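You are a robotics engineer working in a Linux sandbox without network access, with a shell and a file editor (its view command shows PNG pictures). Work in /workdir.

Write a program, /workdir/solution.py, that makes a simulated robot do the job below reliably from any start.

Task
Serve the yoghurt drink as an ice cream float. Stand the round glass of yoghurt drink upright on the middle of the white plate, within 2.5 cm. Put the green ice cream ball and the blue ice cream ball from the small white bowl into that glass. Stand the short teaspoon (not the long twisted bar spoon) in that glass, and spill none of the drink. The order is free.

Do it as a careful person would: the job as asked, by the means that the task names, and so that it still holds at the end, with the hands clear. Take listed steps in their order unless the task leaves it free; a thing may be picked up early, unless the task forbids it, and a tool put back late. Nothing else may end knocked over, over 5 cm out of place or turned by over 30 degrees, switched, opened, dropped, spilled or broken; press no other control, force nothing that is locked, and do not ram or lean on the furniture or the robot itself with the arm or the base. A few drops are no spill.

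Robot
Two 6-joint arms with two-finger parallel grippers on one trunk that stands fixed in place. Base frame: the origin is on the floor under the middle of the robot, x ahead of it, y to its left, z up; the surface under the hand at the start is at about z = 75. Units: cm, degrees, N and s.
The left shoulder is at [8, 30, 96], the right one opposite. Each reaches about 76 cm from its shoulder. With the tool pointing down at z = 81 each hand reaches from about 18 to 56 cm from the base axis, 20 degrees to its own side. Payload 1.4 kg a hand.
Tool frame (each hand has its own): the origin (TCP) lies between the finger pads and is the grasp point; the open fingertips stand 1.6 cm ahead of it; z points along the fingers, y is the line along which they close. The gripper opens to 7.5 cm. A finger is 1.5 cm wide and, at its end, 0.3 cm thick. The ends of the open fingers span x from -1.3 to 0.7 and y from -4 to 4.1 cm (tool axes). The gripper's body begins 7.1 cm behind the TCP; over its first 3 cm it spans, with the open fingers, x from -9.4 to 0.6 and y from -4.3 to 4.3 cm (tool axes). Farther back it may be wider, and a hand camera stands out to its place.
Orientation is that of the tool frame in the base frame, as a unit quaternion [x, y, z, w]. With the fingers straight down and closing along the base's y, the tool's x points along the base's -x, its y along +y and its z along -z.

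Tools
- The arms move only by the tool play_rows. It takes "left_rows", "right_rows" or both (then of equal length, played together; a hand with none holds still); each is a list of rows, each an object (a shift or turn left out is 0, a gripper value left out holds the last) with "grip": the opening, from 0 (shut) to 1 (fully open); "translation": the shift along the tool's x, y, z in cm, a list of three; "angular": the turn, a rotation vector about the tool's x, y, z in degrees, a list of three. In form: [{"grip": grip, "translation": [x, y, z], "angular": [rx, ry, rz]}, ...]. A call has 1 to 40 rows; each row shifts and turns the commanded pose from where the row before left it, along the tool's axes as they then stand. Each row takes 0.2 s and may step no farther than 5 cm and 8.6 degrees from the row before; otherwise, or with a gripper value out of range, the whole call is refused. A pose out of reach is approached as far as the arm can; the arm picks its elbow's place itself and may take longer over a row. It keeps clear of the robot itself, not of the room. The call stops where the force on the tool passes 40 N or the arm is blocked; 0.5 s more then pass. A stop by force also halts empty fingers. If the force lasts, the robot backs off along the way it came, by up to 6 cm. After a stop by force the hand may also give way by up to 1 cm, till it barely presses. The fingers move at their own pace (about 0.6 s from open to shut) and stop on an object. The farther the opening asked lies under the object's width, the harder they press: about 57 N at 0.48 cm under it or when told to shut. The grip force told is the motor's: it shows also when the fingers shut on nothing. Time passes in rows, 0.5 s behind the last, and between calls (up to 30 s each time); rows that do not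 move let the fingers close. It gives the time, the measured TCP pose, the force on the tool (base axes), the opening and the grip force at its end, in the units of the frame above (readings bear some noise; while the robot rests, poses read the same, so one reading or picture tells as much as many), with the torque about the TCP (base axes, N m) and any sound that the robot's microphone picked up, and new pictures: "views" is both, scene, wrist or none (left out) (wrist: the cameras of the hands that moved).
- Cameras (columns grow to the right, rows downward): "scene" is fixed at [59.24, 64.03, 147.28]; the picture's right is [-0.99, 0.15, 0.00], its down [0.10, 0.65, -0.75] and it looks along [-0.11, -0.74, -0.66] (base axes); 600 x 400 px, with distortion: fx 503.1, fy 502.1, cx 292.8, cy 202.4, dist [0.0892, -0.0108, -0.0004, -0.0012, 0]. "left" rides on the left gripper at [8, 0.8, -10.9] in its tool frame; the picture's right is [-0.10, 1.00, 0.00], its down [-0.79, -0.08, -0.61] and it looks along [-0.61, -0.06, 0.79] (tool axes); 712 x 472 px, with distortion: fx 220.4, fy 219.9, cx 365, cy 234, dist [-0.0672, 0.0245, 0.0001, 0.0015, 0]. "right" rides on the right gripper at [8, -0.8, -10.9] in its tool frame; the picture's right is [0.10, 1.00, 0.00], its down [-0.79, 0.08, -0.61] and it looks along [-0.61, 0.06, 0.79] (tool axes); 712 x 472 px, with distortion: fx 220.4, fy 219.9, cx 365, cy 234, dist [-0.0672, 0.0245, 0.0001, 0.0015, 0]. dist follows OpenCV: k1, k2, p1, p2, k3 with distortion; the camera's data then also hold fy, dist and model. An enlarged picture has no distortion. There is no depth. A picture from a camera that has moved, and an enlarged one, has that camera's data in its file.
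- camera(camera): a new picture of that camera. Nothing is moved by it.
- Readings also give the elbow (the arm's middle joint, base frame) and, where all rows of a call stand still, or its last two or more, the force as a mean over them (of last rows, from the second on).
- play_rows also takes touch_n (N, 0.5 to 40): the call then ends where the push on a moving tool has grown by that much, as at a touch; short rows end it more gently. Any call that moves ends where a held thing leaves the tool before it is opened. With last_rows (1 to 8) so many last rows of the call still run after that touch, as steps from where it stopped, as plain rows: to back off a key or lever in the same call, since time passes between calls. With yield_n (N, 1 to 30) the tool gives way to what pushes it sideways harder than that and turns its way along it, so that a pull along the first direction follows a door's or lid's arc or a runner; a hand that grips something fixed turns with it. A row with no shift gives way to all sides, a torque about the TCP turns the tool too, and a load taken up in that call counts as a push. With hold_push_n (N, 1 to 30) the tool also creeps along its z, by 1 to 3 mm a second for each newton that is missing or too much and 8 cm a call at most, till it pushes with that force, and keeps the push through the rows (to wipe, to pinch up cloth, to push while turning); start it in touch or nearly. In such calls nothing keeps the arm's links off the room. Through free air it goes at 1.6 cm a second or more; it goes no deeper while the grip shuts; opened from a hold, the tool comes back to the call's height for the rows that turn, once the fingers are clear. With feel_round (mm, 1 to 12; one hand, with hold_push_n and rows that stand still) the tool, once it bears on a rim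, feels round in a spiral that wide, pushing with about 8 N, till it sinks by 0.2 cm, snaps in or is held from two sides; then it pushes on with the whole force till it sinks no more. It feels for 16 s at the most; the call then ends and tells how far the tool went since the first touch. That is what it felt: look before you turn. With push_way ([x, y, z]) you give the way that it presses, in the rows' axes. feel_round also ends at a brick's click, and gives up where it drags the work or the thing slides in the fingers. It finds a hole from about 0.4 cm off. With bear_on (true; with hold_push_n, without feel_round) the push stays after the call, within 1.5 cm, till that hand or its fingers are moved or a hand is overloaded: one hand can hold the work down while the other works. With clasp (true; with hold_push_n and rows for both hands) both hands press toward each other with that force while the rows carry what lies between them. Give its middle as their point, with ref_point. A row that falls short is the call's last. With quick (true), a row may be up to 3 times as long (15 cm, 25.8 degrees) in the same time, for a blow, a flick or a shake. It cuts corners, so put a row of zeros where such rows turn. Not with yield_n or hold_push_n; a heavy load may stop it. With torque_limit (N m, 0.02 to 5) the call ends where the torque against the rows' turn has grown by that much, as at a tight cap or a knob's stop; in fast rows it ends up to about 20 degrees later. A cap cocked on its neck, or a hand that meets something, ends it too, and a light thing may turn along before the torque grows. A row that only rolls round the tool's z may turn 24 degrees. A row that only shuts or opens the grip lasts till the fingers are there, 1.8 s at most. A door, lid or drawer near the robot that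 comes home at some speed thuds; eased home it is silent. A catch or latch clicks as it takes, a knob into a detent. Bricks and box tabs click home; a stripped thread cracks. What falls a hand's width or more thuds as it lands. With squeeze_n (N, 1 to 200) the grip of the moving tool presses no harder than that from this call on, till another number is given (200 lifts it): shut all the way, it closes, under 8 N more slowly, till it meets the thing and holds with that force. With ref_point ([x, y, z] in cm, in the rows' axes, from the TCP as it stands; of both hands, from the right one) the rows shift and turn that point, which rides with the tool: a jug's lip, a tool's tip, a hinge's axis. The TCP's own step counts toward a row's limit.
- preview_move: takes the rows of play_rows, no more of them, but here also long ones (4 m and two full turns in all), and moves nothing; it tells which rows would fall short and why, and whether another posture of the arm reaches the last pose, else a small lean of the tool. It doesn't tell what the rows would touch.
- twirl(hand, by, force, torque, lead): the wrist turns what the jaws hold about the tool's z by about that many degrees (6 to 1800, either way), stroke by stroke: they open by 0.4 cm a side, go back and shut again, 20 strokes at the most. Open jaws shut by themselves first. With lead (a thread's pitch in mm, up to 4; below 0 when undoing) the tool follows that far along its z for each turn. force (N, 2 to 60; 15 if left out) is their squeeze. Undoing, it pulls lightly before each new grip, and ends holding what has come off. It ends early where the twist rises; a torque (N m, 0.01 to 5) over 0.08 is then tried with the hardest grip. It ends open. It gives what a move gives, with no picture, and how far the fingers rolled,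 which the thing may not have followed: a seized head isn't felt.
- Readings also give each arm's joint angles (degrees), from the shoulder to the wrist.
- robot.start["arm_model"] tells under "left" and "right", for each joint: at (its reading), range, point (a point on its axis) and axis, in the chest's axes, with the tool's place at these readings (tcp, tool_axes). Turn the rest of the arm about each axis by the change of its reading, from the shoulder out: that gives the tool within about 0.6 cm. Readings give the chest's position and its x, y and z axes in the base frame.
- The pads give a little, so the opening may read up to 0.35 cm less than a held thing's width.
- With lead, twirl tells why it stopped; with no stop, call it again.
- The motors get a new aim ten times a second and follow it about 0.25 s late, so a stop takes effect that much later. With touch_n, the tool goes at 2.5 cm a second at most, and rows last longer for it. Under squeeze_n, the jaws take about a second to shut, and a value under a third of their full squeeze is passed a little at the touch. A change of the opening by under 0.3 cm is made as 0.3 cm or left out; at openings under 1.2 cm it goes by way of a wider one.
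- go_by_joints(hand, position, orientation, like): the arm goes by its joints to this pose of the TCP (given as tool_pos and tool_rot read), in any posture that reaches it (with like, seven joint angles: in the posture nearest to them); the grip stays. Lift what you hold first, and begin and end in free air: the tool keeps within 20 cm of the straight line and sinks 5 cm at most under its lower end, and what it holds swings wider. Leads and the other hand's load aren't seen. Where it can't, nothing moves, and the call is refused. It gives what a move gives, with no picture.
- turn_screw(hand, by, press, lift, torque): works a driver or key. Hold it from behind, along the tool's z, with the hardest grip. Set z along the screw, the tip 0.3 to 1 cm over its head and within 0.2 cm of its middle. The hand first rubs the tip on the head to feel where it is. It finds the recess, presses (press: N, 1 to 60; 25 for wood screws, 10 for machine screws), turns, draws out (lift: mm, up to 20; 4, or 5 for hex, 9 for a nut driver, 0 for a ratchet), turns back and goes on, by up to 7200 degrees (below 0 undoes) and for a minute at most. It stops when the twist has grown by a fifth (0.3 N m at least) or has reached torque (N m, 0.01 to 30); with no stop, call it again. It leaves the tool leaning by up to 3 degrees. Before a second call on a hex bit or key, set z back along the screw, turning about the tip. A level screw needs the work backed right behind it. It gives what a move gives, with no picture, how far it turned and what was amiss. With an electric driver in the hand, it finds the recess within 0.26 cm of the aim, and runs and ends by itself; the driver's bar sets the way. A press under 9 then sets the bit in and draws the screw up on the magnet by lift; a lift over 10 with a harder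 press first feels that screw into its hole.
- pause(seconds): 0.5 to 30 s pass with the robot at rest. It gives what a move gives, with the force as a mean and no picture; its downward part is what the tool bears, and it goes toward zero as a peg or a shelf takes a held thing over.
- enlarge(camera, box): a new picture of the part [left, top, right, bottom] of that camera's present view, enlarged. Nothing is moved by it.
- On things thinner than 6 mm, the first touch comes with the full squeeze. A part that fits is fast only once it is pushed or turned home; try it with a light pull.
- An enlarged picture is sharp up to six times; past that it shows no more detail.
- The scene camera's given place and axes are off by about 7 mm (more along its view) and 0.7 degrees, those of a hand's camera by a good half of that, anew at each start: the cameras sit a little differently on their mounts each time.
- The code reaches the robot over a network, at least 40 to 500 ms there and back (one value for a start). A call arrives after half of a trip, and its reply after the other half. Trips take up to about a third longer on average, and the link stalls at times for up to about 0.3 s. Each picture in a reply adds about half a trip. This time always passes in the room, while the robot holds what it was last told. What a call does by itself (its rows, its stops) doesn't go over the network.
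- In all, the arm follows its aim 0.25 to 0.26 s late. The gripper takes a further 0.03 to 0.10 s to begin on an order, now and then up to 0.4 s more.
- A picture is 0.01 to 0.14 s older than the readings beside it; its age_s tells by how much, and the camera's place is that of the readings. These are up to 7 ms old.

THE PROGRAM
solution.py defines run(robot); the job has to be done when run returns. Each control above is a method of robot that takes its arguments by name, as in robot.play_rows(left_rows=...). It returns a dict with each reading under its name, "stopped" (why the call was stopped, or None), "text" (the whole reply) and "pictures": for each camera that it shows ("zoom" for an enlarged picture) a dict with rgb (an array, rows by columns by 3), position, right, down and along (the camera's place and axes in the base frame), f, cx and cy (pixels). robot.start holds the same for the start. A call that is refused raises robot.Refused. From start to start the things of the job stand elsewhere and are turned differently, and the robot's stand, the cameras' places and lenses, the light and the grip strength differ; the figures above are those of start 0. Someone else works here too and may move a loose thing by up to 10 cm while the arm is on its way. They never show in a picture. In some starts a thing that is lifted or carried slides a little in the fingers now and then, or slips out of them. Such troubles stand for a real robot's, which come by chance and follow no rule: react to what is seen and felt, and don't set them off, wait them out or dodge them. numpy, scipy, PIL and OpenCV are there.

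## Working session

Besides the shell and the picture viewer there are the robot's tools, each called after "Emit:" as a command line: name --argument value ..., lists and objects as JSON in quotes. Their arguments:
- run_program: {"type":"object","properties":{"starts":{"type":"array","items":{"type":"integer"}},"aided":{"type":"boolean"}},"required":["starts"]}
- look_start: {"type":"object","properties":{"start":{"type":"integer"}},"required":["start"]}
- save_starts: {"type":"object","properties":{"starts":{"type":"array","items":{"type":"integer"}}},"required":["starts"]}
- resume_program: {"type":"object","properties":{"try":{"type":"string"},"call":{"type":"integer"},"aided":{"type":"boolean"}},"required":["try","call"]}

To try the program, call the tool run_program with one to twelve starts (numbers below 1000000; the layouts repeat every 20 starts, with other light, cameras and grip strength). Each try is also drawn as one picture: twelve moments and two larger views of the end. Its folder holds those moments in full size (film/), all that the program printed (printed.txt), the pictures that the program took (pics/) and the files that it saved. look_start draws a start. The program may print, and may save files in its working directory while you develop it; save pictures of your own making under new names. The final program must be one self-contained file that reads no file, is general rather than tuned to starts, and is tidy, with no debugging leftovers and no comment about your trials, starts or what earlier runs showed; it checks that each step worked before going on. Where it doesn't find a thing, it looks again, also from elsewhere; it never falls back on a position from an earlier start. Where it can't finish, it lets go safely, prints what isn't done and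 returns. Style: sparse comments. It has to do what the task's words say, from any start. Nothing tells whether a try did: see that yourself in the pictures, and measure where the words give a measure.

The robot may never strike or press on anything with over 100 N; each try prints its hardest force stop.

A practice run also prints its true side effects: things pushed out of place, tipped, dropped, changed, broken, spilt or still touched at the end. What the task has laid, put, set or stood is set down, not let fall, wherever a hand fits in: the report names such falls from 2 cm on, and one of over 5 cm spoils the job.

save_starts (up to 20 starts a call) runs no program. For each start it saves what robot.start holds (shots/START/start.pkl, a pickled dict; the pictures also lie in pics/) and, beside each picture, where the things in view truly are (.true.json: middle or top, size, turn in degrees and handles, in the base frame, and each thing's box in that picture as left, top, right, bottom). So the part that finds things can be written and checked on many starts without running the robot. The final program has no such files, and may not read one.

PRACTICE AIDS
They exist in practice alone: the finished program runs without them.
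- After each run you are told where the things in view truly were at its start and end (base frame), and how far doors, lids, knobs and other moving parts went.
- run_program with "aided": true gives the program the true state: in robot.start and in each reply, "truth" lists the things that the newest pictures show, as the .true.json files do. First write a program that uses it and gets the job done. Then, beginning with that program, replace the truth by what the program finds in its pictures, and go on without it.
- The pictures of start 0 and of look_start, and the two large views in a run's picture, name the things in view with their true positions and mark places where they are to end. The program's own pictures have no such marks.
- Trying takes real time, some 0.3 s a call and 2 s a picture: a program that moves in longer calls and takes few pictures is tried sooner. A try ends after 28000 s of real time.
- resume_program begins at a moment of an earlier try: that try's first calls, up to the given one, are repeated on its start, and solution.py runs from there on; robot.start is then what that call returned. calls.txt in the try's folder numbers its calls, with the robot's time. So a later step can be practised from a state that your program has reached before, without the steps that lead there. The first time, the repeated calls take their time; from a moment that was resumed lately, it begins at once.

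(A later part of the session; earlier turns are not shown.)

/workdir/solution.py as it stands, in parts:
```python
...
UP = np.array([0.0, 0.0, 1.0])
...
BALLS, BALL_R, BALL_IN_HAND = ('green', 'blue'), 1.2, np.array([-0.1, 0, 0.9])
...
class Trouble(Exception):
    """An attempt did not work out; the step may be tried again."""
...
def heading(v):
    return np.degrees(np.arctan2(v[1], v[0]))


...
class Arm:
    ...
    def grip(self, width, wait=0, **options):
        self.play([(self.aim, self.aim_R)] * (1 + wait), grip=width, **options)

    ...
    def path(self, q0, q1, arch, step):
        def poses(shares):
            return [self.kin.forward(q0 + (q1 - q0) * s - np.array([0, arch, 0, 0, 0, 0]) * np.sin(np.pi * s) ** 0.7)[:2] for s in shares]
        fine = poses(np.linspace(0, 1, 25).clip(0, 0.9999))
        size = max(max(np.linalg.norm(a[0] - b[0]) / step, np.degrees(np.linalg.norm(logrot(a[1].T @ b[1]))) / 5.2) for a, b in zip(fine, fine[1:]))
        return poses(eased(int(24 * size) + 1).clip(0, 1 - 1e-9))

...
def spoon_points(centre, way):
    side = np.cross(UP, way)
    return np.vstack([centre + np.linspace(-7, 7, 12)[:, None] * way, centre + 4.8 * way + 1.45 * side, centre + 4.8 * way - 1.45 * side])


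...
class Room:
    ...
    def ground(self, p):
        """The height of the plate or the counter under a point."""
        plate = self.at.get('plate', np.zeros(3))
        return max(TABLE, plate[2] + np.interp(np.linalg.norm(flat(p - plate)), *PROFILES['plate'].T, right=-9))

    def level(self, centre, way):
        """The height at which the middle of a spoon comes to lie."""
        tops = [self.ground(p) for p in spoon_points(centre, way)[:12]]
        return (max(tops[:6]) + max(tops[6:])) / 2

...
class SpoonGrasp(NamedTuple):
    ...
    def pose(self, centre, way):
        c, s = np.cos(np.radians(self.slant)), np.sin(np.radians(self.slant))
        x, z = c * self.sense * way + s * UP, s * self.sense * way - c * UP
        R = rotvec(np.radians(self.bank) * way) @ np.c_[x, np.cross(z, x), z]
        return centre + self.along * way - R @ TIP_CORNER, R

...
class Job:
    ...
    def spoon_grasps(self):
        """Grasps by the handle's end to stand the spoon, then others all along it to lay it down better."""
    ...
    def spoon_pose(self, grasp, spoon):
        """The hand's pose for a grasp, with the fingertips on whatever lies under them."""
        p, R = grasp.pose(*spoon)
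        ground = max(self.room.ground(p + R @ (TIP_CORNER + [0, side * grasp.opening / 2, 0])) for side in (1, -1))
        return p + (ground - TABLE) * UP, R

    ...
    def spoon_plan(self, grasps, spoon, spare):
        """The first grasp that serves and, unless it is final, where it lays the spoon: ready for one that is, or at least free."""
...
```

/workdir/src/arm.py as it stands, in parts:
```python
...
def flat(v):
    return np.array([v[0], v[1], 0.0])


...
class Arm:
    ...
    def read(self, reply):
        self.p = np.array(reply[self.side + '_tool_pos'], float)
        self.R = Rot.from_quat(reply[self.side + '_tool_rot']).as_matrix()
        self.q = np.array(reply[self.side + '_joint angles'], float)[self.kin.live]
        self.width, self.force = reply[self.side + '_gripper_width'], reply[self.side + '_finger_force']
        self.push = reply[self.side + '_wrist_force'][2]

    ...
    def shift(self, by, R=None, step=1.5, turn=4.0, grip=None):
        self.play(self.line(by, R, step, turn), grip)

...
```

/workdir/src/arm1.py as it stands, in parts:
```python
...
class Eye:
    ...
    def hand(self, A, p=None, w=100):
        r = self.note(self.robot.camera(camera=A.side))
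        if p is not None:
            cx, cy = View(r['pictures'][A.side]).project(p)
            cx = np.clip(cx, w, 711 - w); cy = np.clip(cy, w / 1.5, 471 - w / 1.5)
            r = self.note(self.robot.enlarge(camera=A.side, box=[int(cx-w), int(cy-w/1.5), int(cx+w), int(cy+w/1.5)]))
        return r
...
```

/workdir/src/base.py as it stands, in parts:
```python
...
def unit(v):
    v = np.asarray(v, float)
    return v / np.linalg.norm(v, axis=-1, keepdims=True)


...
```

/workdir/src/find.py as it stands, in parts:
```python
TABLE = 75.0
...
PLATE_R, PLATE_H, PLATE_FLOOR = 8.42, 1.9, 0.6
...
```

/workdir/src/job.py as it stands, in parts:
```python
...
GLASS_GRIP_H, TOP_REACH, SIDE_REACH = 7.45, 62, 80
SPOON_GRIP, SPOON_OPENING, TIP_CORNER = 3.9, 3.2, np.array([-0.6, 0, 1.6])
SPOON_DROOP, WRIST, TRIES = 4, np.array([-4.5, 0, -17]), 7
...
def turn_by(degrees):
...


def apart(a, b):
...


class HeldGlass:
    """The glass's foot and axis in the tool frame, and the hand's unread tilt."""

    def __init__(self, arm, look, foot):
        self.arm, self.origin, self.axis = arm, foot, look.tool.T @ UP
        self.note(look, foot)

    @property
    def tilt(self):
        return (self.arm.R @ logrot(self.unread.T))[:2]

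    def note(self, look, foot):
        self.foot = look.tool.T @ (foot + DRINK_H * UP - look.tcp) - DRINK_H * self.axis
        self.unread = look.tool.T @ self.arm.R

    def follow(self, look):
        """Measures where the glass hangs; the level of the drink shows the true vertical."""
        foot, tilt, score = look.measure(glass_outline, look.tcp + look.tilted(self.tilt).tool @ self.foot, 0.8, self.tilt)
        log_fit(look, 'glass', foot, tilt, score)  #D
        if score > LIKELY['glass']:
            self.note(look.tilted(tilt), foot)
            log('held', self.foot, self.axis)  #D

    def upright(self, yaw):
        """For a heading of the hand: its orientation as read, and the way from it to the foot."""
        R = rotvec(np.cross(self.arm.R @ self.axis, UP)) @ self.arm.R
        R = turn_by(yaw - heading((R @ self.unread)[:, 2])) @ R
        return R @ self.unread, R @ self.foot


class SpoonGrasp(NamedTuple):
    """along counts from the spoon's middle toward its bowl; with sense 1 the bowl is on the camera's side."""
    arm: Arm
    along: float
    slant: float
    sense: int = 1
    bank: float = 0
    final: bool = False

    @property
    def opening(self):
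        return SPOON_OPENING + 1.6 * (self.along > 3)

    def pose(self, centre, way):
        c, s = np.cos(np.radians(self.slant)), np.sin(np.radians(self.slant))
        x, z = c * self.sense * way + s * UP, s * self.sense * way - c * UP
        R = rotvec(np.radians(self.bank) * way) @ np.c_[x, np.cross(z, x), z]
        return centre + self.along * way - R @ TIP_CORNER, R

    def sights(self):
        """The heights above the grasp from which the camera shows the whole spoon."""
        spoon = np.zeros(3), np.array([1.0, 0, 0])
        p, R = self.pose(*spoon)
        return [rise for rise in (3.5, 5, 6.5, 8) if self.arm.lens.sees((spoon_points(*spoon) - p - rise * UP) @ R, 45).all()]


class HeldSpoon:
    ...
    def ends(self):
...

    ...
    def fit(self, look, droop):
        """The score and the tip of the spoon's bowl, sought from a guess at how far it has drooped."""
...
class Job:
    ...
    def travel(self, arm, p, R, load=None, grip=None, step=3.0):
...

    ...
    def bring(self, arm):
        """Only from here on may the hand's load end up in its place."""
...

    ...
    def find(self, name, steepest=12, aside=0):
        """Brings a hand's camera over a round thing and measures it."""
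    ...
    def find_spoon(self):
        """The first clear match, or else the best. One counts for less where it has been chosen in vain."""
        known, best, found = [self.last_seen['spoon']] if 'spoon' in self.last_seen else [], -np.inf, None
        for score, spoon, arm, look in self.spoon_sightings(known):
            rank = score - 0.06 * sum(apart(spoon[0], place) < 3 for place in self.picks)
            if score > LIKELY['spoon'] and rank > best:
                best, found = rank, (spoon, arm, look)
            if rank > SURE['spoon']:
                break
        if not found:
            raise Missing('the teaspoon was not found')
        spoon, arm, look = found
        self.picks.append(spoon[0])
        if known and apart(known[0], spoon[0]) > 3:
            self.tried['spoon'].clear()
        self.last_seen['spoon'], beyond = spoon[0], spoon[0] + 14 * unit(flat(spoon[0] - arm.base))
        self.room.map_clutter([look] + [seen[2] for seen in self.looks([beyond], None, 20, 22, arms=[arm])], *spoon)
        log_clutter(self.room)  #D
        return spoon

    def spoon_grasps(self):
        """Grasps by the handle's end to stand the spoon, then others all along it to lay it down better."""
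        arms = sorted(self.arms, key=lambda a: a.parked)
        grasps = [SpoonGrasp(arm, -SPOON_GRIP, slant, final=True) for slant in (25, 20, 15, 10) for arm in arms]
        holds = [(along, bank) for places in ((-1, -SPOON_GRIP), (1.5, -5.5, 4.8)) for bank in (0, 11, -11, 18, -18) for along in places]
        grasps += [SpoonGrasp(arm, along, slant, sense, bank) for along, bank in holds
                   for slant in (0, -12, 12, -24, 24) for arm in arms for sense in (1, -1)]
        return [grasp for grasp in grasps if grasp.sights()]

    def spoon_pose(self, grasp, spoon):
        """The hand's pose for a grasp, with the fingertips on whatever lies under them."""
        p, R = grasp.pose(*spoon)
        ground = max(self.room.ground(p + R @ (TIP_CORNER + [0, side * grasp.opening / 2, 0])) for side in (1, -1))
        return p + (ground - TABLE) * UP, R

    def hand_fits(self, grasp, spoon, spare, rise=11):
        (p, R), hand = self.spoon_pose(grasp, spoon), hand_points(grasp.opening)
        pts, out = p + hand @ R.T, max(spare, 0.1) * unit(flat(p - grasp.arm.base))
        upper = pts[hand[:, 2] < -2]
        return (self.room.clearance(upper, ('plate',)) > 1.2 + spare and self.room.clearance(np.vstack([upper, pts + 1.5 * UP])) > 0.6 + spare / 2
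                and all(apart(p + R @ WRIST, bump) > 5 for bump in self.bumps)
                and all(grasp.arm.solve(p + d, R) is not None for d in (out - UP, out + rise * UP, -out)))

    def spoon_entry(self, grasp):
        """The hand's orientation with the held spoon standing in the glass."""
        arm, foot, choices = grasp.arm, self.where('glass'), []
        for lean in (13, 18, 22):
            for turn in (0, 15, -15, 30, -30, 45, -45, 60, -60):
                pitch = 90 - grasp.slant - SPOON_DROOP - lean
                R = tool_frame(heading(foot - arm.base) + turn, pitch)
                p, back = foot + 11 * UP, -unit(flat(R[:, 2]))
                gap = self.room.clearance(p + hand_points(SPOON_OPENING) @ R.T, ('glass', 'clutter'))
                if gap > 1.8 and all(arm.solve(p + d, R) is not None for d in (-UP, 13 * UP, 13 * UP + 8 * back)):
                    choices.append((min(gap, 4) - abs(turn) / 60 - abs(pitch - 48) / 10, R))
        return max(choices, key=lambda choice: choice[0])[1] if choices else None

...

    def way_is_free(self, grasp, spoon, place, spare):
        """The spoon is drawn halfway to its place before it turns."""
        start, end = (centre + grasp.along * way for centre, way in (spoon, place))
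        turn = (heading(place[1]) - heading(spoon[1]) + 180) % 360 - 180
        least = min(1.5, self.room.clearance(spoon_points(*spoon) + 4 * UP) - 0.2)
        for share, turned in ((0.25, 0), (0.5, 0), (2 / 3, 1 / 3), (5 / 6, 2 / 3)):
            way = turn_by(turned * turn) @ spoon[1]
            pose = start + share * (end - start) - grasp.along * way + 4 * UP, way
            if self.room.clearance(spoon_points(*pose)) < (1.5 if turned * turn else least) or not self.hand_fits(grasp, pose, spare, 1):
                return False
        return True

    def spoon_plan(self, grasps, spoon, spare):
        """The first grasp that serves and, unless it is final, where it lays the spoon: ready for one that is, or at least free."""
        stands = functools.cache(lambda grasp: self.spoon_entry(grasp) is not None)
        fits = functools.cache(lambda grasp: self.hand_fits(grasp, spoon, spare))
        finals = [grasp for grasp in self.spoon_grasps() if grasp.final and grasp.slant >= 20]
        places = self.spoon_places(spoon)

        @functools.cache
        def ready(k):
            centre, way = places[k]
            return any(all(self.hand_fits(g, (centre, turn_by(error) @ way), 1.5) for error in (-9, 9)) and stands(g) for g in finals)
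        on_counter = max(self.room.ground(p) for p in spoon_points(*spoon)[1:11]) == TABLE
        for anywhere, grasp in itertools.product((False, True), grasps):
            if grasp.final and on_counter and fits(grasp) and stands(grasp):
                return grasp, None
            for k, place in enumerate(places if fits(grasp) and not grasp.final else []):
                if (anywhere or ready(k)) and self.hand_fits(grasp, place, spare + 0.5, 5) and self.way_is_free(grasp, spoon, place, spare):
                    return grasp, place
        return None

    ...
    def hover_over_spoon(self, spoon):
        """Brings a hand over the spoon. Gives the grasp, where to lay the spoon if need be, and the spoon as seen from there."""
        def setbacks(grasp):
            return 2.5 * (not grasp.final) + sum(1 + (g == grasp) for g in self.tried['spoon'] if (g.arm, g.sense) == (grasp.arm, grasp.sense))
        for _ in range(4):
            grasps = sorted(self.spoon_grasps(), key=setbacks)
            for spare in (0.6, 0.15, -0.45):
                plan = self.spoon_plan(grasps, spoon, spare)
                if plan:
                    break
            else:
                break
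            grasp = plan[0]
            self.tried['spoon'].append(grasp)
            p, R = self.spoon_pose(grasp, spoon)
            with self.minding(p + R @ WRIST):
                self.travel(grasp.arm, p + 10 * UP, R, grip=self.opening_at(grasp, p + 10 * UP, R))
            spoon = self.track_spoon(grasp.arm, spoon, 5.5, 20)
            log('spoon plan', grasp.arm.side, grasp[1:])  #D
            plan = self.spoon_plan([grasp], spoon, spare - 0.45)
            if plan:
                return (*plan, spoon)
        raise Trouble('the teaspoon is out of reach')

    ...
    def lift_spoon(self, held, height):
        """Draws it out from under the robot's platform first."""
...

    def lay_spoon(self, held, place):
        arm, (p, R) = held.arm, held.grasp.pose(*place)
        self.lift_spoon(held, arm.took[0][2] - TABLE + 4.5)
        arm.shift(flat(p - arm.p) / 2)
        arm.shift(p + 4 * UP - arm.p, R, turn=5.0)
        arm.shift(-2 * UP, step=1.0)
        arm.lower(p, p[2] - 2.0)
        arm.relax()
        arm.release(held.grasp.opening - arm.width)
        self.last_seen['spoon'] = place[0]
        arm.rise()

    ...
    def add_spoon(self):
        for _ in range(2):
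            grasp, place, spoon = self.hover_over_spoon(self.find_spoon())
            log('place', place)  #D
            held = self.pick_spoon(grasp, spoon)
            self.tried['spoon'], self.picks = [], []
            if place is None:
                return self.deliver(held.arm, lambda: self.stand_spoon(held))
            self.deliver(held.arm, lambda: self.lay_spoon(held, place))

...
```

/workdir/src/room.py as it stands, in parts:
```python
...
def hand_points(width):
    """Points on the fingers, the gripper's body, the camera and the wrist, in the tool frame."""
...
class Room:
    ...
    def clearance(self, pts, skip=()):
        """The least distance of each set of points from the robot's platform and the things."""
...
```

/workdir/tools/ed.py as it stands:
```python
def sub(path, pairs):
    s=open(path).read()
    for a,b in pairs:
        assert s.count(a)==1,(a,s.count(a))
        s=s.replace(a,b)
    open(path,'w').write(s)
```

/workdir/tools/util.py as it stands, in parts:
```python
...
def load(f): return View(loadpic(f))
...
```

```bash
cd /workdir; cat > /tmp/c5.py <<'EOF'
import sys,pickle,time,json,glob,numpy as np
sys.path.insert(0,'/workdir')
import solution as S
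from solution import *
np.set_printoptions(precision=1,suppress=True)
def layout(s):
    class R: start=pickle.load(open(f'/workdir/shots/{s}/start.pkl','rb'))
    T={}
    for f in glob.glob(f'/workdir/shots/{s}/pics/*.true.json'):
        J=json.load(open(f)); J=J if isinstance(J,list) else J['things']
        for t in J: T[t['name']]=t
    job=Job(R()); p=np.r_[T['side plate']['centre'][:2],75.]
    job.room.at={'plate':p,'glass':p+0.6*UP}
    if 'small bowl' in T: job.room.at['bowl']=np.r_[T['small bowl']['centre'][:2],75.]
    return job,p
def samples(s,count=6):
    job,p=layout(s); rng=np.random.default_rng(s)
    while count:
        r,a,h=rng.uniform(4.5,12),rng.uniform(0,2*np.pi),rng.uniform(0,2*np.pi)
        spoon=(p+r*np.array([np.cos(a),np.sin(a),0]),np.array([np.cos(h),np.sin(h),0]))
        pts=spoon_points(*spoon); d=np.linalg.norm(pts-p,axis=1)
        if d.min()<3.8 or ('bowl' in job.room.at and np.linalg.norm(pts-job.room.at['bowl'],axis=1).min()<4.5): continue
        count-=1
        yield job,spoon,r,d
if __name__=='__main__':
    for s in range(int(sys.argv[1]),20,2):
        for job,spoon,r,d in samples(s):
            t=time.time(); plan=None
            for spare in (0.6,0.15,-0.45):
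                plan=job.spoon_plan(job.spoon_grasps(),spoon,spare)
                if plan: break
            if plan:
                g=plan[0]; lift=job.spoon_pose(g,spoon)[0][2]-g.pose(*spoon)[0][2]
                at=spoon[0]+g.along*spoon[1]
                under=job.room.level(*spoon)-75 if r<8.4 else job.room.ground(at)-75
                print(s,'r %.1f dmin %.1f'%(r,d.min()),spoon[0][:2],round(heading(spoon[1])),'spare',spare,g.arm.side,g[1:],'lift %.1f under %.1f'%(lift,under),'BLOCKED' if lift-under>0.9 else '','%.0fs'%(time.time()-t),flush=True)
            else: print(s,'r %.1f dmin %.1f'%(r,d.min()),spoon[0][:2],round(heading(spoon[1])),'NONE','%.0fs'%(time.time()-t),flush=True)
EOF
(OMP_NUM_THREADS=1 timeout 560 python3 /tmp/c5.py 0 > /tmp/c5a.txt &  OMP_NUM_THREADS=1 timeout 560 python3 /tmp/c5.py 1 > /tmp/c5b.txt; wait); cat /tmp/c5a.txt /tmp/c5b.txt | wc -l; cat /tmp/c5a.txt /tmp/c5b.txt | grep "NONE\|BLOCKED"; cat /tmp/c5a.txt /tmp/c5b.txt | grep -o "spare [-0-9.]*" | sort | uniq -c
```

```text
120
0 r 9.3 dmin 9.2 [33.4 12. ] 15 spare 0.6 left (-1, 24, -1, 0, False) lift 1.7 under 0.0 BLOCKED 2s
0 r 9.0 dmin 8.3 [33.4 -6.2] -164 spare 0.6 right (-1, 0, 1, -11, False) lift 1.6 under 0.0 BLOCKED 2s
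2 r 9.4 dmin 4.8 [18.1 -8.4] 54 NONE 2s
2 r 7.7 dmin 7.8 [ 23.  -11.6] 152 NONE 2s
2 r 9.2 dmin 8.1 [35.9 -6.7] -114 spare 0.6 left (-1, -12, -1, 0, False) lift 1.8 under 0.0 BLOCKED 1s
4 r 8.4 dmin 7.0 [ 39.1 -12.5] -22 spare 0.6 right (-1, 24, 1, -11, False) lift 1.6 under 0.0 BLOCKED 2s
6 r 10.4 dmin 8.8 [35.6  6.2] 75 spare 0.6 left (-3.9, 24, -1, 0, False) lift 1.6 under 0.0 BLOCKED 1s
6 r 10.9 dmin 10.2 [15.8  7.6] -134 NONE 2s
8 r 9.0 dmin 8.5 [ 25.6 -23.5] -32 NONE 3s
8 r 7.4 dmin 6.4 [ 25.6 -21.3] 163 NONE 2s
12 r 9.5 dmin 9.3 [33.5 13.9] -37 spare 0.6 left (-1, 12, -1, 0, False) lift 1.8 under 0.0 BLOCKED 1s
14 r 8.8 dmin 6.7 [ 27.2 -13.1] 23 spare 0.6 right (-1, 0, -1, 11, False) lift 1.8 under 0.0 BLOCKED 1s
16 r 8.8 dmin 6.0 [33.3  5.8] 34 spare 0.6 left (-1, 0, 1, 0, False) lift 1.9 under 0.0 BLOCKED 1s
18 r 9.3 dmin 5.6 [25.7 -9.3] 171 NONE 2s
18 r 9.2 dmin 9.0 [ 36.1 -13.9] 3 spare 0.6 left (-3.9, 25, 1, 0, True) lift 1.7 under 0.0 BLOCKED 1s
1 r 10.7 dmin 8.3 [30.3 -1.6] -162 spare 0.6 left (-3.9, 12, -1, 0, False) lift 1.6 under 0.0 BLOCKED 1s
3 r 8.9 dmin 6.1 [44.4  1.8] 156 spare 0.6 left (-1, -12, 1, 11, False) lift 1.9 under 0.0 BLOCKED 4s
5 r 10.5 dmin 8.9 [ 51.5 -12.5] -174 spare 0.6 right (4.8, 0, 1, 0, False) lift 1.8 under 0.0 BLOCKED 5s
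5 r 6.6 dmin 4.7 [54.  -0.5] 138 NONE 3s
7 r 9.2 dmin 6.4 [ 49.  -12.5] -81 spare 0.6 right (-1, 12, -1, 11, False) lift 1.6 under 0.0 BLOCKED 5s
7 r 8.7 dmin 8.3 [50.3 -7.2] -75 spare 0.6 right (1.5, 12, -1, 0, False) lift 1.8 under 0.0 BLOCKED 7s
7 r 9.2 dmin 9.1 [50.8 -7.6] 78 spare 0.6 right (-3.9, -24, -1, 11, False) lift 1.8 under 0.0 BLOCKED 7s
7 r 11.4 dmin 7.7 [ 33.9 -15.3] -175 spare 0.15 left (-3.9, 12, -1, 11, False) lift 1.7 under 0.0 BLOCKED 5s
9 r 10.3 dmin 9.8 [44.3  4.1] -30 spare 0.6 right (-3.9, 25, 1, 0, True) lift 1.9 under 0.0 BLOCKED 1s
11 r 9.2 dmin 7.1 [27.8 -3.3] -176 spare 0.6 right (-1, 0, 1, 18, False) lift 1.6 under 0.0 BLOCKED 1s
11 r 9.5 dmin 7.2 [32.5 -0.6] 50 spare 0.6 left (-1, 12, -1, 0, False) lift 1.7 under 0.0 BLOCKED 1s
11 r 10.4 dmin 8.7 [ 29.  -19.1] -176 spare -0.45 right (-3.9, 20, 1, 0, True) lift 1.6 under 0.0 BLOCKED 2s
15 r 9.9 dmin 6.4 [32.  12.5] 165 spare 0.6 left (-1, -24, 1, 11, False) lift 1.9 under 0.0 BLOCKED 4s
15 r 11.2 dmin 9.4 [29.  11.4] 83 spare 0.6 left (-3.9, 15, 1, 0, True) lift 1.8 under 0.0 BLOCKED 1s
17 r 7.7 dmin 5.5 [25.1 -1.9] -95 NONE 2s
17 r 8.0 dmin 5.3 [23.7 -0.2] 163 NONE 2s
17 r 11.4 dmin 6.5 [35.5 -7.4] 144 NONE 2s
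19 r 10.4 dmin 10.3 [15.6 -2.6] 112 NONE 2s
19 r 7.6 dmin 4.5 [20. -5.] -103 NONE 2s
19 r 9.3 dmin 6.8 [33.8 -4.7] 17 spare 0.6 right (-1, 12, -1, 0, False) lift 1.7 under 0.0 BLOCKED 1s
     10 spare -0.45
     11 spare 0.15
     87 spare 0.6
```

```bash
cd /workdir; python3 - <<'EOF'
import sys; sys.path.insert(0,'tools')
from ed import sub
sub('src/job.py',[("""    def hand_fits(self, grasp, spoon, spare, rise=11):
        (p, R), hand = self.spoon_pose(grasp, spoon), hand_points(grasp.opening)
        pts, out = p + hand @ R.T, max(spare, 0.1) * unit(flat(p - grasp.arm.base))
        upper = pts[hand[:, 2] < -2]
        return (self.room.clearance(upper, ('plate',)) > 1.2 + spare and self.room.clearance(np.vstack([upper, pts + 1.5 * UP])) > 0.6 + spare / 2
""","""    def astride_rim(self, grasp, spoon, spare):
        \"\"\"Whether the fingers might close on the plate's rim.\"\"\"
        p, R = grasp.pose(*spoon)
        inner, outer = sorted(apart(p + R @ tip, self.room.at.get('plate', 0)) - PLATE_R for tip in grasp.tips)
        return inner < 0.6 + spare / 2 and outer > -0.3 - spare / 2

    def hand_fits(self, grasp, spoon, spare, rise=11):
        (p, R), hand = self.spoon_pose(grasp, spoon), hand_points(grasp.opening)
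        pts, out = p + hand @ R.T, max(spare, 0.1) * unit(flat(p - grasp.arm.base))
        upper = pts[hand[:, 2] < -2]
        return (self.room.clearance(upper, ('plate',)) > 1.2 + spare and self.room.clearance(np.vstack([upper, pts + 1.5 * UP])) > 0.6 + spare / 2
"""),
("""        ground = max(self.room.ground(p + R @ (TIP_CORNER + [0, side * grasp.opening / 2, 0])) for side in (1, -1))
""","""        ground = max(self.room.ground(p + R @ tip) for tip in grasp.tips)
"""),
("""    def pose(self, centre, way):
        c, s""","""    @property
    def tips(self):
        return TIP_CORNER + np.outer([0.5, -0.5], [0, self.opening, 0])

    def pose(self, centre, way):
        c, s"""),
("fits = functools.cache(lambda grasp: self.hand_fits(grasp, spoon, spare))","fits = functools.cache(lambda grasp: not self.astride_rim(grasp, spoon, spare) and self.hand_fits(grasp, spoon, spare))"),
("rank = score - 0.06 * sum(apart(spoon[0], place) < 3 for place in self.picks)","rank = score - 0.06 * min(2, sum(apart(spoon[0], place) < 3 for place in self.picks))"),
])
EOF
cat build.sh; mkdir -p /tmp/w; cat > /tmp/mk.sh <<'EOF'
#!/bin/bash
cd /workdir/src; cat base.py find.py fit.py see.py arm.py room.py job.py | grep -v '#D$' > /tmp/w/sol.py
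EOF
chmod +x /tmp/mk.sh; /tmp/mk.sh; sed -i "s#sys.path.insert(0,'/workdir')#sys.path.insert(0,'/tmp/w')#; s/import solution as S/import sol as S/; s/from solution import/from sol import/" /tmp/c5.py
python3 - <<'EOF'
s=open('/tmp/c5.py').read()
s=s.replace("""round(heading(spoon[1])),'NONE',""","""round(heading(spoon[1])),'NONE','fit',sum(not job.astride_rim(g,spoon,-0.45) and job.hand_fits(g,spoon,-0.45) for g in job.spoon_grasps()),""")
open('/tmp/c5.py','w').write(s)
EOF
(OMP_NUM_THREADS=1 timeout 560 python3 /tmp/c5.py 0 > /tmp/c5a.txt &  OMP_NUM_THREADS=1 timeout 560 python3 /tmp/c5.py 1 > /tmp/c5b.txt; wait); cat /tmp/c5a.txt /tmp/c5b.txt | wc -l; cat /tmp/c5a.txt /tmp/c5b.txt | grep "NONE\|BLOCKED"; cat /tmp/c5a.txt /tmp/c5b.txt | grep -o "spare [-0-9.]*" | sort | uniq -c
```

```text
#!/bin/bash
# build.sh [final]
cd /workdir/src
if [ "$1" = final ]; then cat base.py find.py fit.py see.py arm.py room.py job.py | grep -v '#D$' > ../solution.py
else cat base.py find.py fit.py see.py arm.py room.py dev.py job.py > ../solution.py; fi
python3 -m py_compile ../solution.py && wc -l ../solution.py
120
0 r 5.8 dmin 4.4 [38.4 -1.6] -165 NONE fit 0 2s
2 r 9.4 dmin 4.8 [18.1 -8.4] 54 NONE fit 0 2s
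2 r 7.7 dmin 7.8 [ 23.  -11.6] 152 NONE fit 0 2s
4 r 5.1 dmin 5.1 [40.4 -9.2] 136 NONE fit 2 4s
4 r 7.7 dmin 7.3 [ 46.3 -13.5] -6 NONE fit 0 2s
6 r 5.4 dmin 5.2 [30.8  4.8] -54 NONE fit 0 2s
6 r 10.9 dmin 10.2 [15.8  7.6] -134 NONE fit 0 2s
6 r 5.4 dmin 4.5 [27.8  8.1] 179 NONE fit 0 2s
8 r 7.8 dmin 7.5 [ 25.7 -10.7] 39 NONE fit 0 2s
8 r 9.0 dmin 8.5 [ 25.6 -23.5] -32 NONE fit 5 2s
8 r 4.6 dmin 4.5 [ 33.  -12.1] 142 NONE fit 0 2s
8 r 7.4 dmin 6.4 [ 25.6 -21.3] 163 NONE fit 1 2s
10 r 9.7 dmin 4.9 [30.7 -5.6] 153 NONE fit 0 2s
10 r 8.8 dmin 4.0 [25.6 -6.3] -62 NONE fit 1 2s
10 r 5.5 dmin 4.3 [30.  -0.6] 81 NONE fit 0 2s
12 r 5.3 dmin 4.5 [26.1 12.9] 150 NONE fit 0 2s
16 r 5.7 dmin 5.6 [39.2 -3.2] -15 NONE fit 0 2s
18 r 9.3 dmin 5.6 [25.7 -9.3] 171 NONE fit 3 2s
1 r 8.3 dmin 7.8 [ 47.2 -10. ] 52 NONE fit 0 2s
1 r 4.7 dmin 4.6 [ 39.4 -12.1] -166 NONE fit 0 2s
1 r 7.9 dmin 7.5 [44.6 -1.5] 145 NONE fit 0 2s
5 r 10.5 dmin 8.9 [ 51.5 -12.5] -174 NONE fit 0 5s
5 r 6.6 dmin 4.7 [54.  -0.5] 138 NONE fit 0 2s
7 r 9.2 dmin 9.1 [50.8 -7.6] 78 NONE fit 0 2s
7 r 8.2 dmin 8.2 [41.8  1.2] 4 NONE fit 0 2s
9 r 8.7 dmin 7.5 [54.2 10.2] 32 NONE fit 0 3s
11 r 5.0 dmin 4.6 [37.4 -6.3] -19 NONE fit 0 2s
11 r 10.4 dmin 8.7 [ 29.  -19.1] -176 NONE fit 3 2s
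13 r 6.5 dmin 4.7 [38.7 10.6] -19 NONE fit 0 2s
15 r 8.7 dmin 4.1 [45.7  1.2] 7 NONE fit 0 3s
17 r 7.7 dmin 5.5 [25.1 -1.9] -95 NONE fit 12 2s
17 r 5.1 dmin 4.5 [36.1  3. ] -60 NONE fit 0 2s
17 r 8.0 dmin 5.3 [23.7 -0.2] 163 NONE fit 0 2s
17 r 11.4 dmin 6.5 [35.5 -7.4] 144 NONE fit 0 2s
19 r 10.4 dmin 10.3 [15.6 -2.6] 112 NONE fit 0 2s
19 r 7.6 dmin 4.5 [20. -5.] -103 NONE fit 0 2s
19 r 5.2 dmin 4.7 [26.1 -5.3] 165 NONE fit 0 2s
     14 spare -0.45
     12 spare 0.15
     57 spare 0.6
```

```bash
cd /workdir; cmp solution.py bak/v12_final_a.py && echo "solution.py is still the validated final"; diff bak/v12_src_final/job.py src/job.py | head -60; cat /tmp/holds.py | head -30; grep -n "SpoonGrasp(" src/job.py
```

```text
solution.py is still the validated final
63a64,67
>     @property
>     def tips(self):
>         return TIP_CORNER + np.outer([0.5, -0.5], [0, self.opening, 0])
> 
595c599
<             rank = score - 0.06 * sum(apart(spoon[0], place) < 3 for place in self.picks)
---
>             rank = score - 0.06 * min(2, sum(apart(spoon[0], place) < 3 for place in self.picks))
623c627
<         ground = max(self.room.ground(p + R @ (TIP_CORNER + [0, side * grasp.opening / 2, 0])) for side in (1, -1))
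---
>         ground = max(self.room.ground(p + R @ tip) for tip in grasp.tips)
625a630,635
>     def astride_rim(self, grasp, spoon, spare):
>         """Whether the fingers might close on the plate's rim."""
>         p, R = grasp.pose(*spoon)
>         inner, outer = sorted(apart(p + R @ tip, self.room.at.get('plate', 0)) - PLATE_R for tip in grasp.tips)
>         return inner < 0.6 + spare / 2 and outer > -0.3 - spare / 2
> 
672c682
<         fits = functools.cache(lambda grasp: self.hand_fits(grasp, spoon, spare))
---
>         fits = functools.cache(lambda grasp: not self.astride_rim(grasp, spoon, spare) and self.hand_fits(grasp, spoon, spare))
import glob,re,numpy as np,sys
rows=[]
for f in sorted(glob.glob('/workdir/runs/*/moves.txt')):
    run=f.split('/')[-2]
    if int(run[:3])<int(sys.argv[1]): continue
    L=open(f).read().split('\n')
    for i,l in enumerate(L):
        m=re.search(r'spoon touch \[(.*)\]',l)
        if not m: continue
        dz=float(m.group(1).split()[2]); plan=[x for x in L[max(0,i-25):i] if 'place' in x and '] place' in x]
        final=bool(plan) and 'None' in plan[-1]
        z0=None; seq=[]; res=None; first=None
        for x in L[i+1:]:
            mm=re.match(r'\s+\. (\d+) (\w) n=(\d+) p=\[(.*?)\].* w=([\d.-]+) ([\d.-]+) (.*)',x)
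            if not mm:
                if 'spoon in' in x: res='in'; break
                if 'trouble' in x: res='T:'+x.split('trouble')[1][:28]; break
                if 'spoon touch' in x: res='?'; break
                continue
            n,z,w,F,rest=int(mm.group(1)),float(mm.group(4).split()[2]),float(mm.group(5)),float(mm.group(6)),mm.group(7)
            if z0 is None: z0=z; first=F
            if seq and seq[-1][1]>z0+1 and 'left the tool' in rest or (z>z0+1 and 'left the tool' in rest): res='LOST'; break
            if 'left the tool' in rest and any(s[1]>z0+1 for s in seq): res='LOSTlow'; break
            if w>2 and any(s[1]>z0+1 for s in seq): res='laid'; break
            seq.append((n,z,w,F))
        k=next((j for j,s in enumerate(seq) if s[1]>z0+1),len(seq))
        if k==0: continue
        g=seq[k-1]; rows.append((run,g[0],final,dz,first,g[2],g[3],seq[-1][2],res,len(seq)-k))
import pickle; pickle.dump(rows,open('/tmp/holds.pkl','wb'))
from collections import Counter
51:class SpoonGrasp(NamedTuple):
618:        grasps = [SpoonGrasp(arm, -SPOON_GRIP, slant, final=True) for slant in (25, 20, 15, 10) for arm in arms]
620:        grasps += [SpoonGrasp(arm, along, slant, sense, bank) for along, bank in holds
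```

```bash
cd /workdir; python3 - <<'EOF'
import sys; sys.path.insert(0,'tools')
from ed import sub
sub('src/job.py',[
("""    \"\"\"along counts from the spoon's middle toward its bowl; with sense 1 the bowl is on the camera's side.\"\"\"
    arm: Arm
    along: float
""","""    \"\"\"along counts from the spoon's middle toward its bowl; with sense 1 the bowl is on the camera's side.\"\"\"
    arm: Arm
    play: float
    along: float
"""),
("return SPOON_OPENING + 1.6 * (self.along > 3)","return self.play + (2.6 if self.along > 3 else 1.0)"),
("    def spoon_grasps(self):","    def spoon_grasps(self, play=SPOON_PLAY):"),
("SpoonGrasp(arm, -SPOON_GRIP, slant, final=True)","SpoonGrasp(arm, play, -SPOON_GRIP, slant, final=True)"),
("SpoonGrasp(arm, along, slant, sense, bank)","SpoonGrasp(arm, play, along, slant, sense, bank)"),
("SPOON_GRIP, SPOON_OPENING, TIP_CORNER = 3.9, 3.2,","SPOON_GRIP, SPOON_PLAY, TIP_CORNER = 3.9, 2.2,"),
("hand_points(SPOON_OPENING)","hand_points(grasp.opening)"),
("        return inner < 0.6 + spare / 2 and outer > -0.3 - spare / 2\n","        return inner < 0.6 + spare / 2 and outer > max(inner + 0.8, -0.3 - spare / 2)\n"),
("""            grasps = sorted(self.spoon_grasps(), key=setbacks)
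            for spare in (0.6, 0.15, -0.45):
                plan = self.spoon_plan(grasps, spoon, spare)
""","""            for spare, play in ((0.6, SPOON_PLAY), *itertools.product((0.15, -0.45), (SPOON_PLAY, 1.0))):
                plan = self.spoon_plan(sorted(self.spoon_grasps(play), key=setbacks), spoon, spare)
"""),
])
s=open('/tmp/c5.py').read()
s=s.replace("for spare in (0.6,0.15,-0.45):","for spare,play in ((0.6,2.2),(0.15,2.2),(0.15,1.0),(-0.45,2.2),(-0.45,1.0)):").replace("job.spoon_plan(job.spoon_grasps(),","job.spoon_plan(job.spoon_grasps(play),").replace("for g in job.spoon_grasps())","for g in job.spoon_grasps(1.0))").replace("'spare',spare,","'spare',spare,play,")
open('/tmp/c5.py','w').write(s)
EOF
/tmp/mk.sh; cat > /tmp/c5.sh <<'EOF'
(OMP_NUM_THREADS=1 timeout 560 python3 /tmp/c5.py 0 > /tmp/c5a.txt &  OMP_NUM_THREADS=1 timeout 560 python3 /tmp/c5.py 1 > /tmp/c5b.txt; wait); cat /tmp/c5a.txt /tmp/c5b.txt | wc -l; cat /tmp/c5a.txt /tmp/c5b.txt | grep "NONE\|BLOCKED"; cat /tmp/c5a.txt /tmp/c5b.txt | grep -o "spare [-0-9.]* [0-9.]*" | sort | uniq -c
EOF
bash /tmp/c5.sh
```

```text
120
2 r 9.4 dmin 4.8 [18.1 -8.4] 54 NONE fit 0 3s
2 r 7.7 dmin 7.8 [ 23.  -11.6] 152 NONE fit 0 2s
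6 r 5.4 dmin 4.5 [27.8  8.1] 179 NONE fit 0 3s
8 r 9.0 dmin 8.5 [ 25.6 -23.5] -32 NONE fit 10 3s
8 r 7.4 dmin 6.4 [ 25.6 -21.3] 163 NONE fit 8 4s
10 r 9.7 dmin 4.9 [30.7 -5.6] 153 NONE fit 0 3s
10 r 8.8 dmin 4.0 [25.6 -6.3] -62 NONE fit 2 4s
12 r 5.3 dmin 4.5 [26.1 12.9] 150 NONE fit 0 3s
18 r 9.3 dmin 5.6 [25.7 -9.3] 171 NONE fit 3 4s
1 r 8.3 dmin 7.8 [ 47.2 -10. ] 52 NONE fit 0 4s
1 r 4.7 dmin 4.6 [ 39.4 -12.1] -166 NONE fit 0 3s
1 r 7.9 dmin 7.5 [44.6 -1.5] 145 NONE fit 0 3s
7 r 8.2 dmin 8.2 [41.8  1.2] 4 NONE fit 0 3s
9 r 8.7 dmin 7.5 [54.2 10.2] 32 NONE fit 0 4s
11 r 5.0 dmin 4.6 [37.4 -6.3] -19 NONE fit 0 3s
11 r 10.4 dmin 8.7 [ 29.  -19.1] -176 NONE fit 6 4s
17 r 7.7 dmin 5.5 [25.1 -1.9] -95 NONE fit 14 4s
17 r 5.1 dmin 4.5 [36.1  3. ] -60 NONE fit 0 3s
17 r 8.0 dmin 5.3 [23.7 -0.2] 163 NONE fit 1 3s
17 r 11.4 dmin 6.5 [35.5 -7.4] 144 NONE fit 0 3s
19 r 10.4 dmin 10.3 [15.6 -2.6] 112 NONE fit 0 3s
19 r 7.6 dmin 4.5 [20. -5.] -103 NONE fit 0 3s
     13 spare -0.45 1.0
      6 spare -0.45 2.2
     10 spare 0.15 1.0
     12 spare 0.15 2.2
     57 spare 0.6 2.2
```

```bash
cd /workdir; python3 - <<'EOF'
import sys; sys.path.insert(0,'tools')
from ed import sub
sub('src/job.py',[
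("    def way_is_free(self, grasp, spoon, place, spare):","    def way_is_free(self, grasp, spoon, place, lift, spare):"),
("self.room.clearance(spoon_points(*spoon) + 4 * UP) - 0.2)","self.room.clearance(spoon_points(*spoon) + lift * UP) - 0.2)"),
("- grasp.along * way + 4 * UP, way","- grasp.along * way + lift * UP, way"),
("""unless it is final, where it lays the spoon: ready for one that is, or at least free.\"\"\"""","""unless it is final, where and by what height it lays the spoon: ready for one that is, or at least free.\"\"\""""),
("        for anywhere, grasp in itertools.product((False, True), grasps):","        for lift, anywhere, grasp in itertools.product((4, 11), (False, True), grasps):"),
("""and self.way_is_free(grasp, spoon, place, spare):
                    return grasp, place
""","""and self.way_is_free(grasp, spoon, place, lift, spare):
                    return grasp, (place, lift)
"""),
("""    def lay_spoon(self, held, place):
        arm, (p, R) = held.arm, held.grasp.pose(*place)
        self.lift_spoon(held, arm.took[0][2] - TABLE + 4.5)
        arm.shift(flat(p - arm.p) / 2)
        arm.shift(p + 4 * UP - arm.p, R, turn=5.0)
        arm.shift(-2 * UP, step=1.0)
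""","""    def lay_spoon(self, held, place, lift):
        arm, (p, R) = held.arm, held.grasp.pose(*place)
        self.lift_spoon(held, arm.took[0][2] - TABLE + lift + 0.5)
        arm.shift(flat(p - arm.p) / 2)
        arm.shift(p + lift * UP - arm.p, R, turn=5.0)
        arm.shift((2 - lift) * UP, step=1.0)
"""),
("""            grasp, place, spoon = self.hover_over_spoon(self.find_spoon())
            log('place', place)  #D
""","""            grasp, laying, spoon = self.hover_over_spoon(self.find_spoon())
            log('place', laying)  #D
"""),
("            if place is None:\n","            if laying is None:\n"),
("self.lay_spoon(held, place))","self.lay_spoon(held, *laying))"),
])
s=open('/tmp/c5.py').read()
s=s.replace("g.arm.side,g[1:],","g.arm.side,g[1:],'HIGH' if plan[1] and plan[1][1]>5 else '',")
open('/tmp/c5.py','w').write(s)
EOF
/tmp/mk.sh; bash /tmp/c5.sh; grep -h HIGH /tmp/c5a.txt /tmp/c5b.txt
cat > /tmp/c6.py <<'EOF'
import sys; sys.path.insert(0,'/tmp')
from c5 import *
job,p=layout(2)
for dx,dy,dh in ((0,0,0),(0.5,-0.3,-3),(-0.3,0.3,3),(0.4,0.4,0),(-0.4,-0.4,-5)):
    h=np.radians(111+dh); spoon=(np.array([18.0+dx,-6.1+dy,75.]),np.array([np.cos(h),np.sin(h),0]))
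    for spare,play in ((0.6,2.2),(0.15,2.2),(0.15,1.0),(-0.45,2.2),(-0.45,1.0)):
        plan=job.spoon_plan(job.spoon_grasps(play),spoon,spare)
        if plan: break
    print(dx,dy,dh,spare,plan and (plan[0].arm.side,plan[0][1:],plan[1]))
EOF
python3 /tmp/c6.py
```

```text
120
2 r 9.4 dmin 4.8 [18.1 -8.4] 54 NONE fit 0 3s
2 r 7.7 dmin 7.8 [ 23.  -11.6] 152 NONE fit 0 3s
6 r 5.4 dmin 4.5 [27.8  8.1] 179 NONE fit 0 3s
10 r 9.7 dmin 4.9 [30.7 -5.6] 153 NONE fit 0 3s
12 r 5.3 dmin 4.5 [26.1 12.9] 150 NONE fit 0 3s
1 r 8.3 dmin 7.8 [ 47.2 -10. ] 52 NONE fit 0 4s
1 r 4.7 dmin 4.6 [ 39.4 -12.1] -166 NONE fit 0 4s
1 r 7.9 dmin 7.5 [44.6 -1.5] 145 NONE fit 0 3s
7 r 8.2 dmin 8.2 [41.8  1.2] 4 NONE fit 0 3s
9 r 8.7 dmin 7.5 [54.2 10.2] 32 NONE fit 0 4s
11 r 5.0 dmin 4.6 [37.4 -6.3] -19 NONE fit 0 3s
17 r 7.7 dmin 5.5 [25.1 -1.9] -95 NONE fit 14 4s
17 r 5.1 dmin 4.5 [36.1  3. ] -60 NONE fit 0 3s
17 r 8.0 dmin 5.3 [23.7 -0.2] 163 NONE fit 1 3s
17 r 11.4 dmin 6.5 [35.5 -7.4] 144 NONE fit 0 3s
19 r 10.4 dmin 10.3 [15.6 -2.6] 112 NONE fit 0 3s
19 r 7.6 dmin 4.5 [20. -5.] -103 NONE fit 0 3s
     13 spare -0.45 1.0
      7 spare -0.45 2.2
     13 spare 0.15 1.0
     12 spare 0.15 2.2
     58 spare 0.6 2.2
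4 r 5.1 dmin 5.1 [40.4 -9.2] 136 spare 0.15 1.0 right (1.0, -5.5, 24, 1, -11, False) HIGH lift 1.8 under 1.9  4s
8 r 9.0 dmin 8.5 [ 25.6 -23.5] -32 spare 0.15 2.2 right (2.2, -5.5, 12, -1, 11, False) HIGH lift 0.0 under 0.0  1s
8 r 7.4 dmin 6.4 [ 25.6 -21.3] 163 spare 0.15 1.0 right (1.0, -1, 0, 1, -18, False) HIGH lift 1.8 under 1.7  2s
10 r 8.8 dmin 4.0 [25.6 -6.3] -62 spare -0.45 2.2 right (2.2, 1.5, -12, 1, 11, False) HIGH lift 0.0 under 0.0  3s
16 r 6.7 dmin 5.6 [34.9 -0.4] 147 spare 0.15 1.0 right (1.0, -1, 24, -1, -18, False) HIGH lift 1.5 under 1.6  4s
18 r 9.3 dmin 5.6 [25.7 -9.3] 171 spare -0.45 2.2 right (2.2, 4.8, 0, 1, -11, False) HIGH lift 0.0 under 0.0  3s
7 r 11.4 dmin 7.7 [ 33.9 -15.3] -175 spare 0.6 2.2 left (2.2, 1.5, 12, -1, 0, False) HIGH lift 0.0 under 0.0  4s
11 r 10.4 dmin 8.7 [ 29.  -19.1] -176 spare -0.45 1.0 right (1.0, 1.5, 0, 1, -11, False) HIGH lift 0.0 under 0.0  4s
0 0 0 -0.45 None
0.5 -0.3 -3 -0.45 None
-0.3 0.3 3 -0.45 None
0.4 0.4 0 -0.45 None
-0.4 -0.4 -5 -0.45 None
```

```bash
cd /workdir; python3 - <<'EOF'
import sys; sys.path.insert(0,'tools')
from ed import sub
sub('src/job.py',[("self.hand_fits(grasp, place, spare + 0.5, 5)","self.hand_fits(grasp, place, spare + 0.5, lift + 1)")])
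EOF
cat > src/t_drop.py <<'EOF'


TRIES = 10
_stand, _init = Job.stand_spoon, Job.__init__


def init(self, robot):
    _init(self, robot)
    self.drops, self.rng = 0, np.random.default_rng(int(abs(robot.start['pictures']['scene']['position'][0]) * 1000))
    self.done |= set(BALLS)


def stand(self, held):
    if self.drops >= 2:
        return _stand(self, held)
    self.drops += 1
    arm, entry = held.arm, self.spoon_entry(held.grasp)
    self.lift_spoon(held, 14 if arm.R[2, 2] < -0.85 else 24)
    back = -unit(flat(entry[:, 2]))
    self.bring(arm)
    off = turn_by(self.rng.uniform(-70, 70)) @ back * self.rng.uniform(4.5, 7)
    self.travel(arm, self.room.at['glass'] + 11.5 * UP + off - entry @ held.tip, entry, load=held.ends(), step=2.0)
    arm.held = None
    arm.grip(3, wait=3)
    raise Trouble('TEST drop, lost its load')


Job.stand_spoon, Job.__init__ = stand, init
EOF
./build.sh; cat src/t_drop.py >> solution.py; python3 -m py_compile solution.py
```

```text
1838 ../solution.py
```

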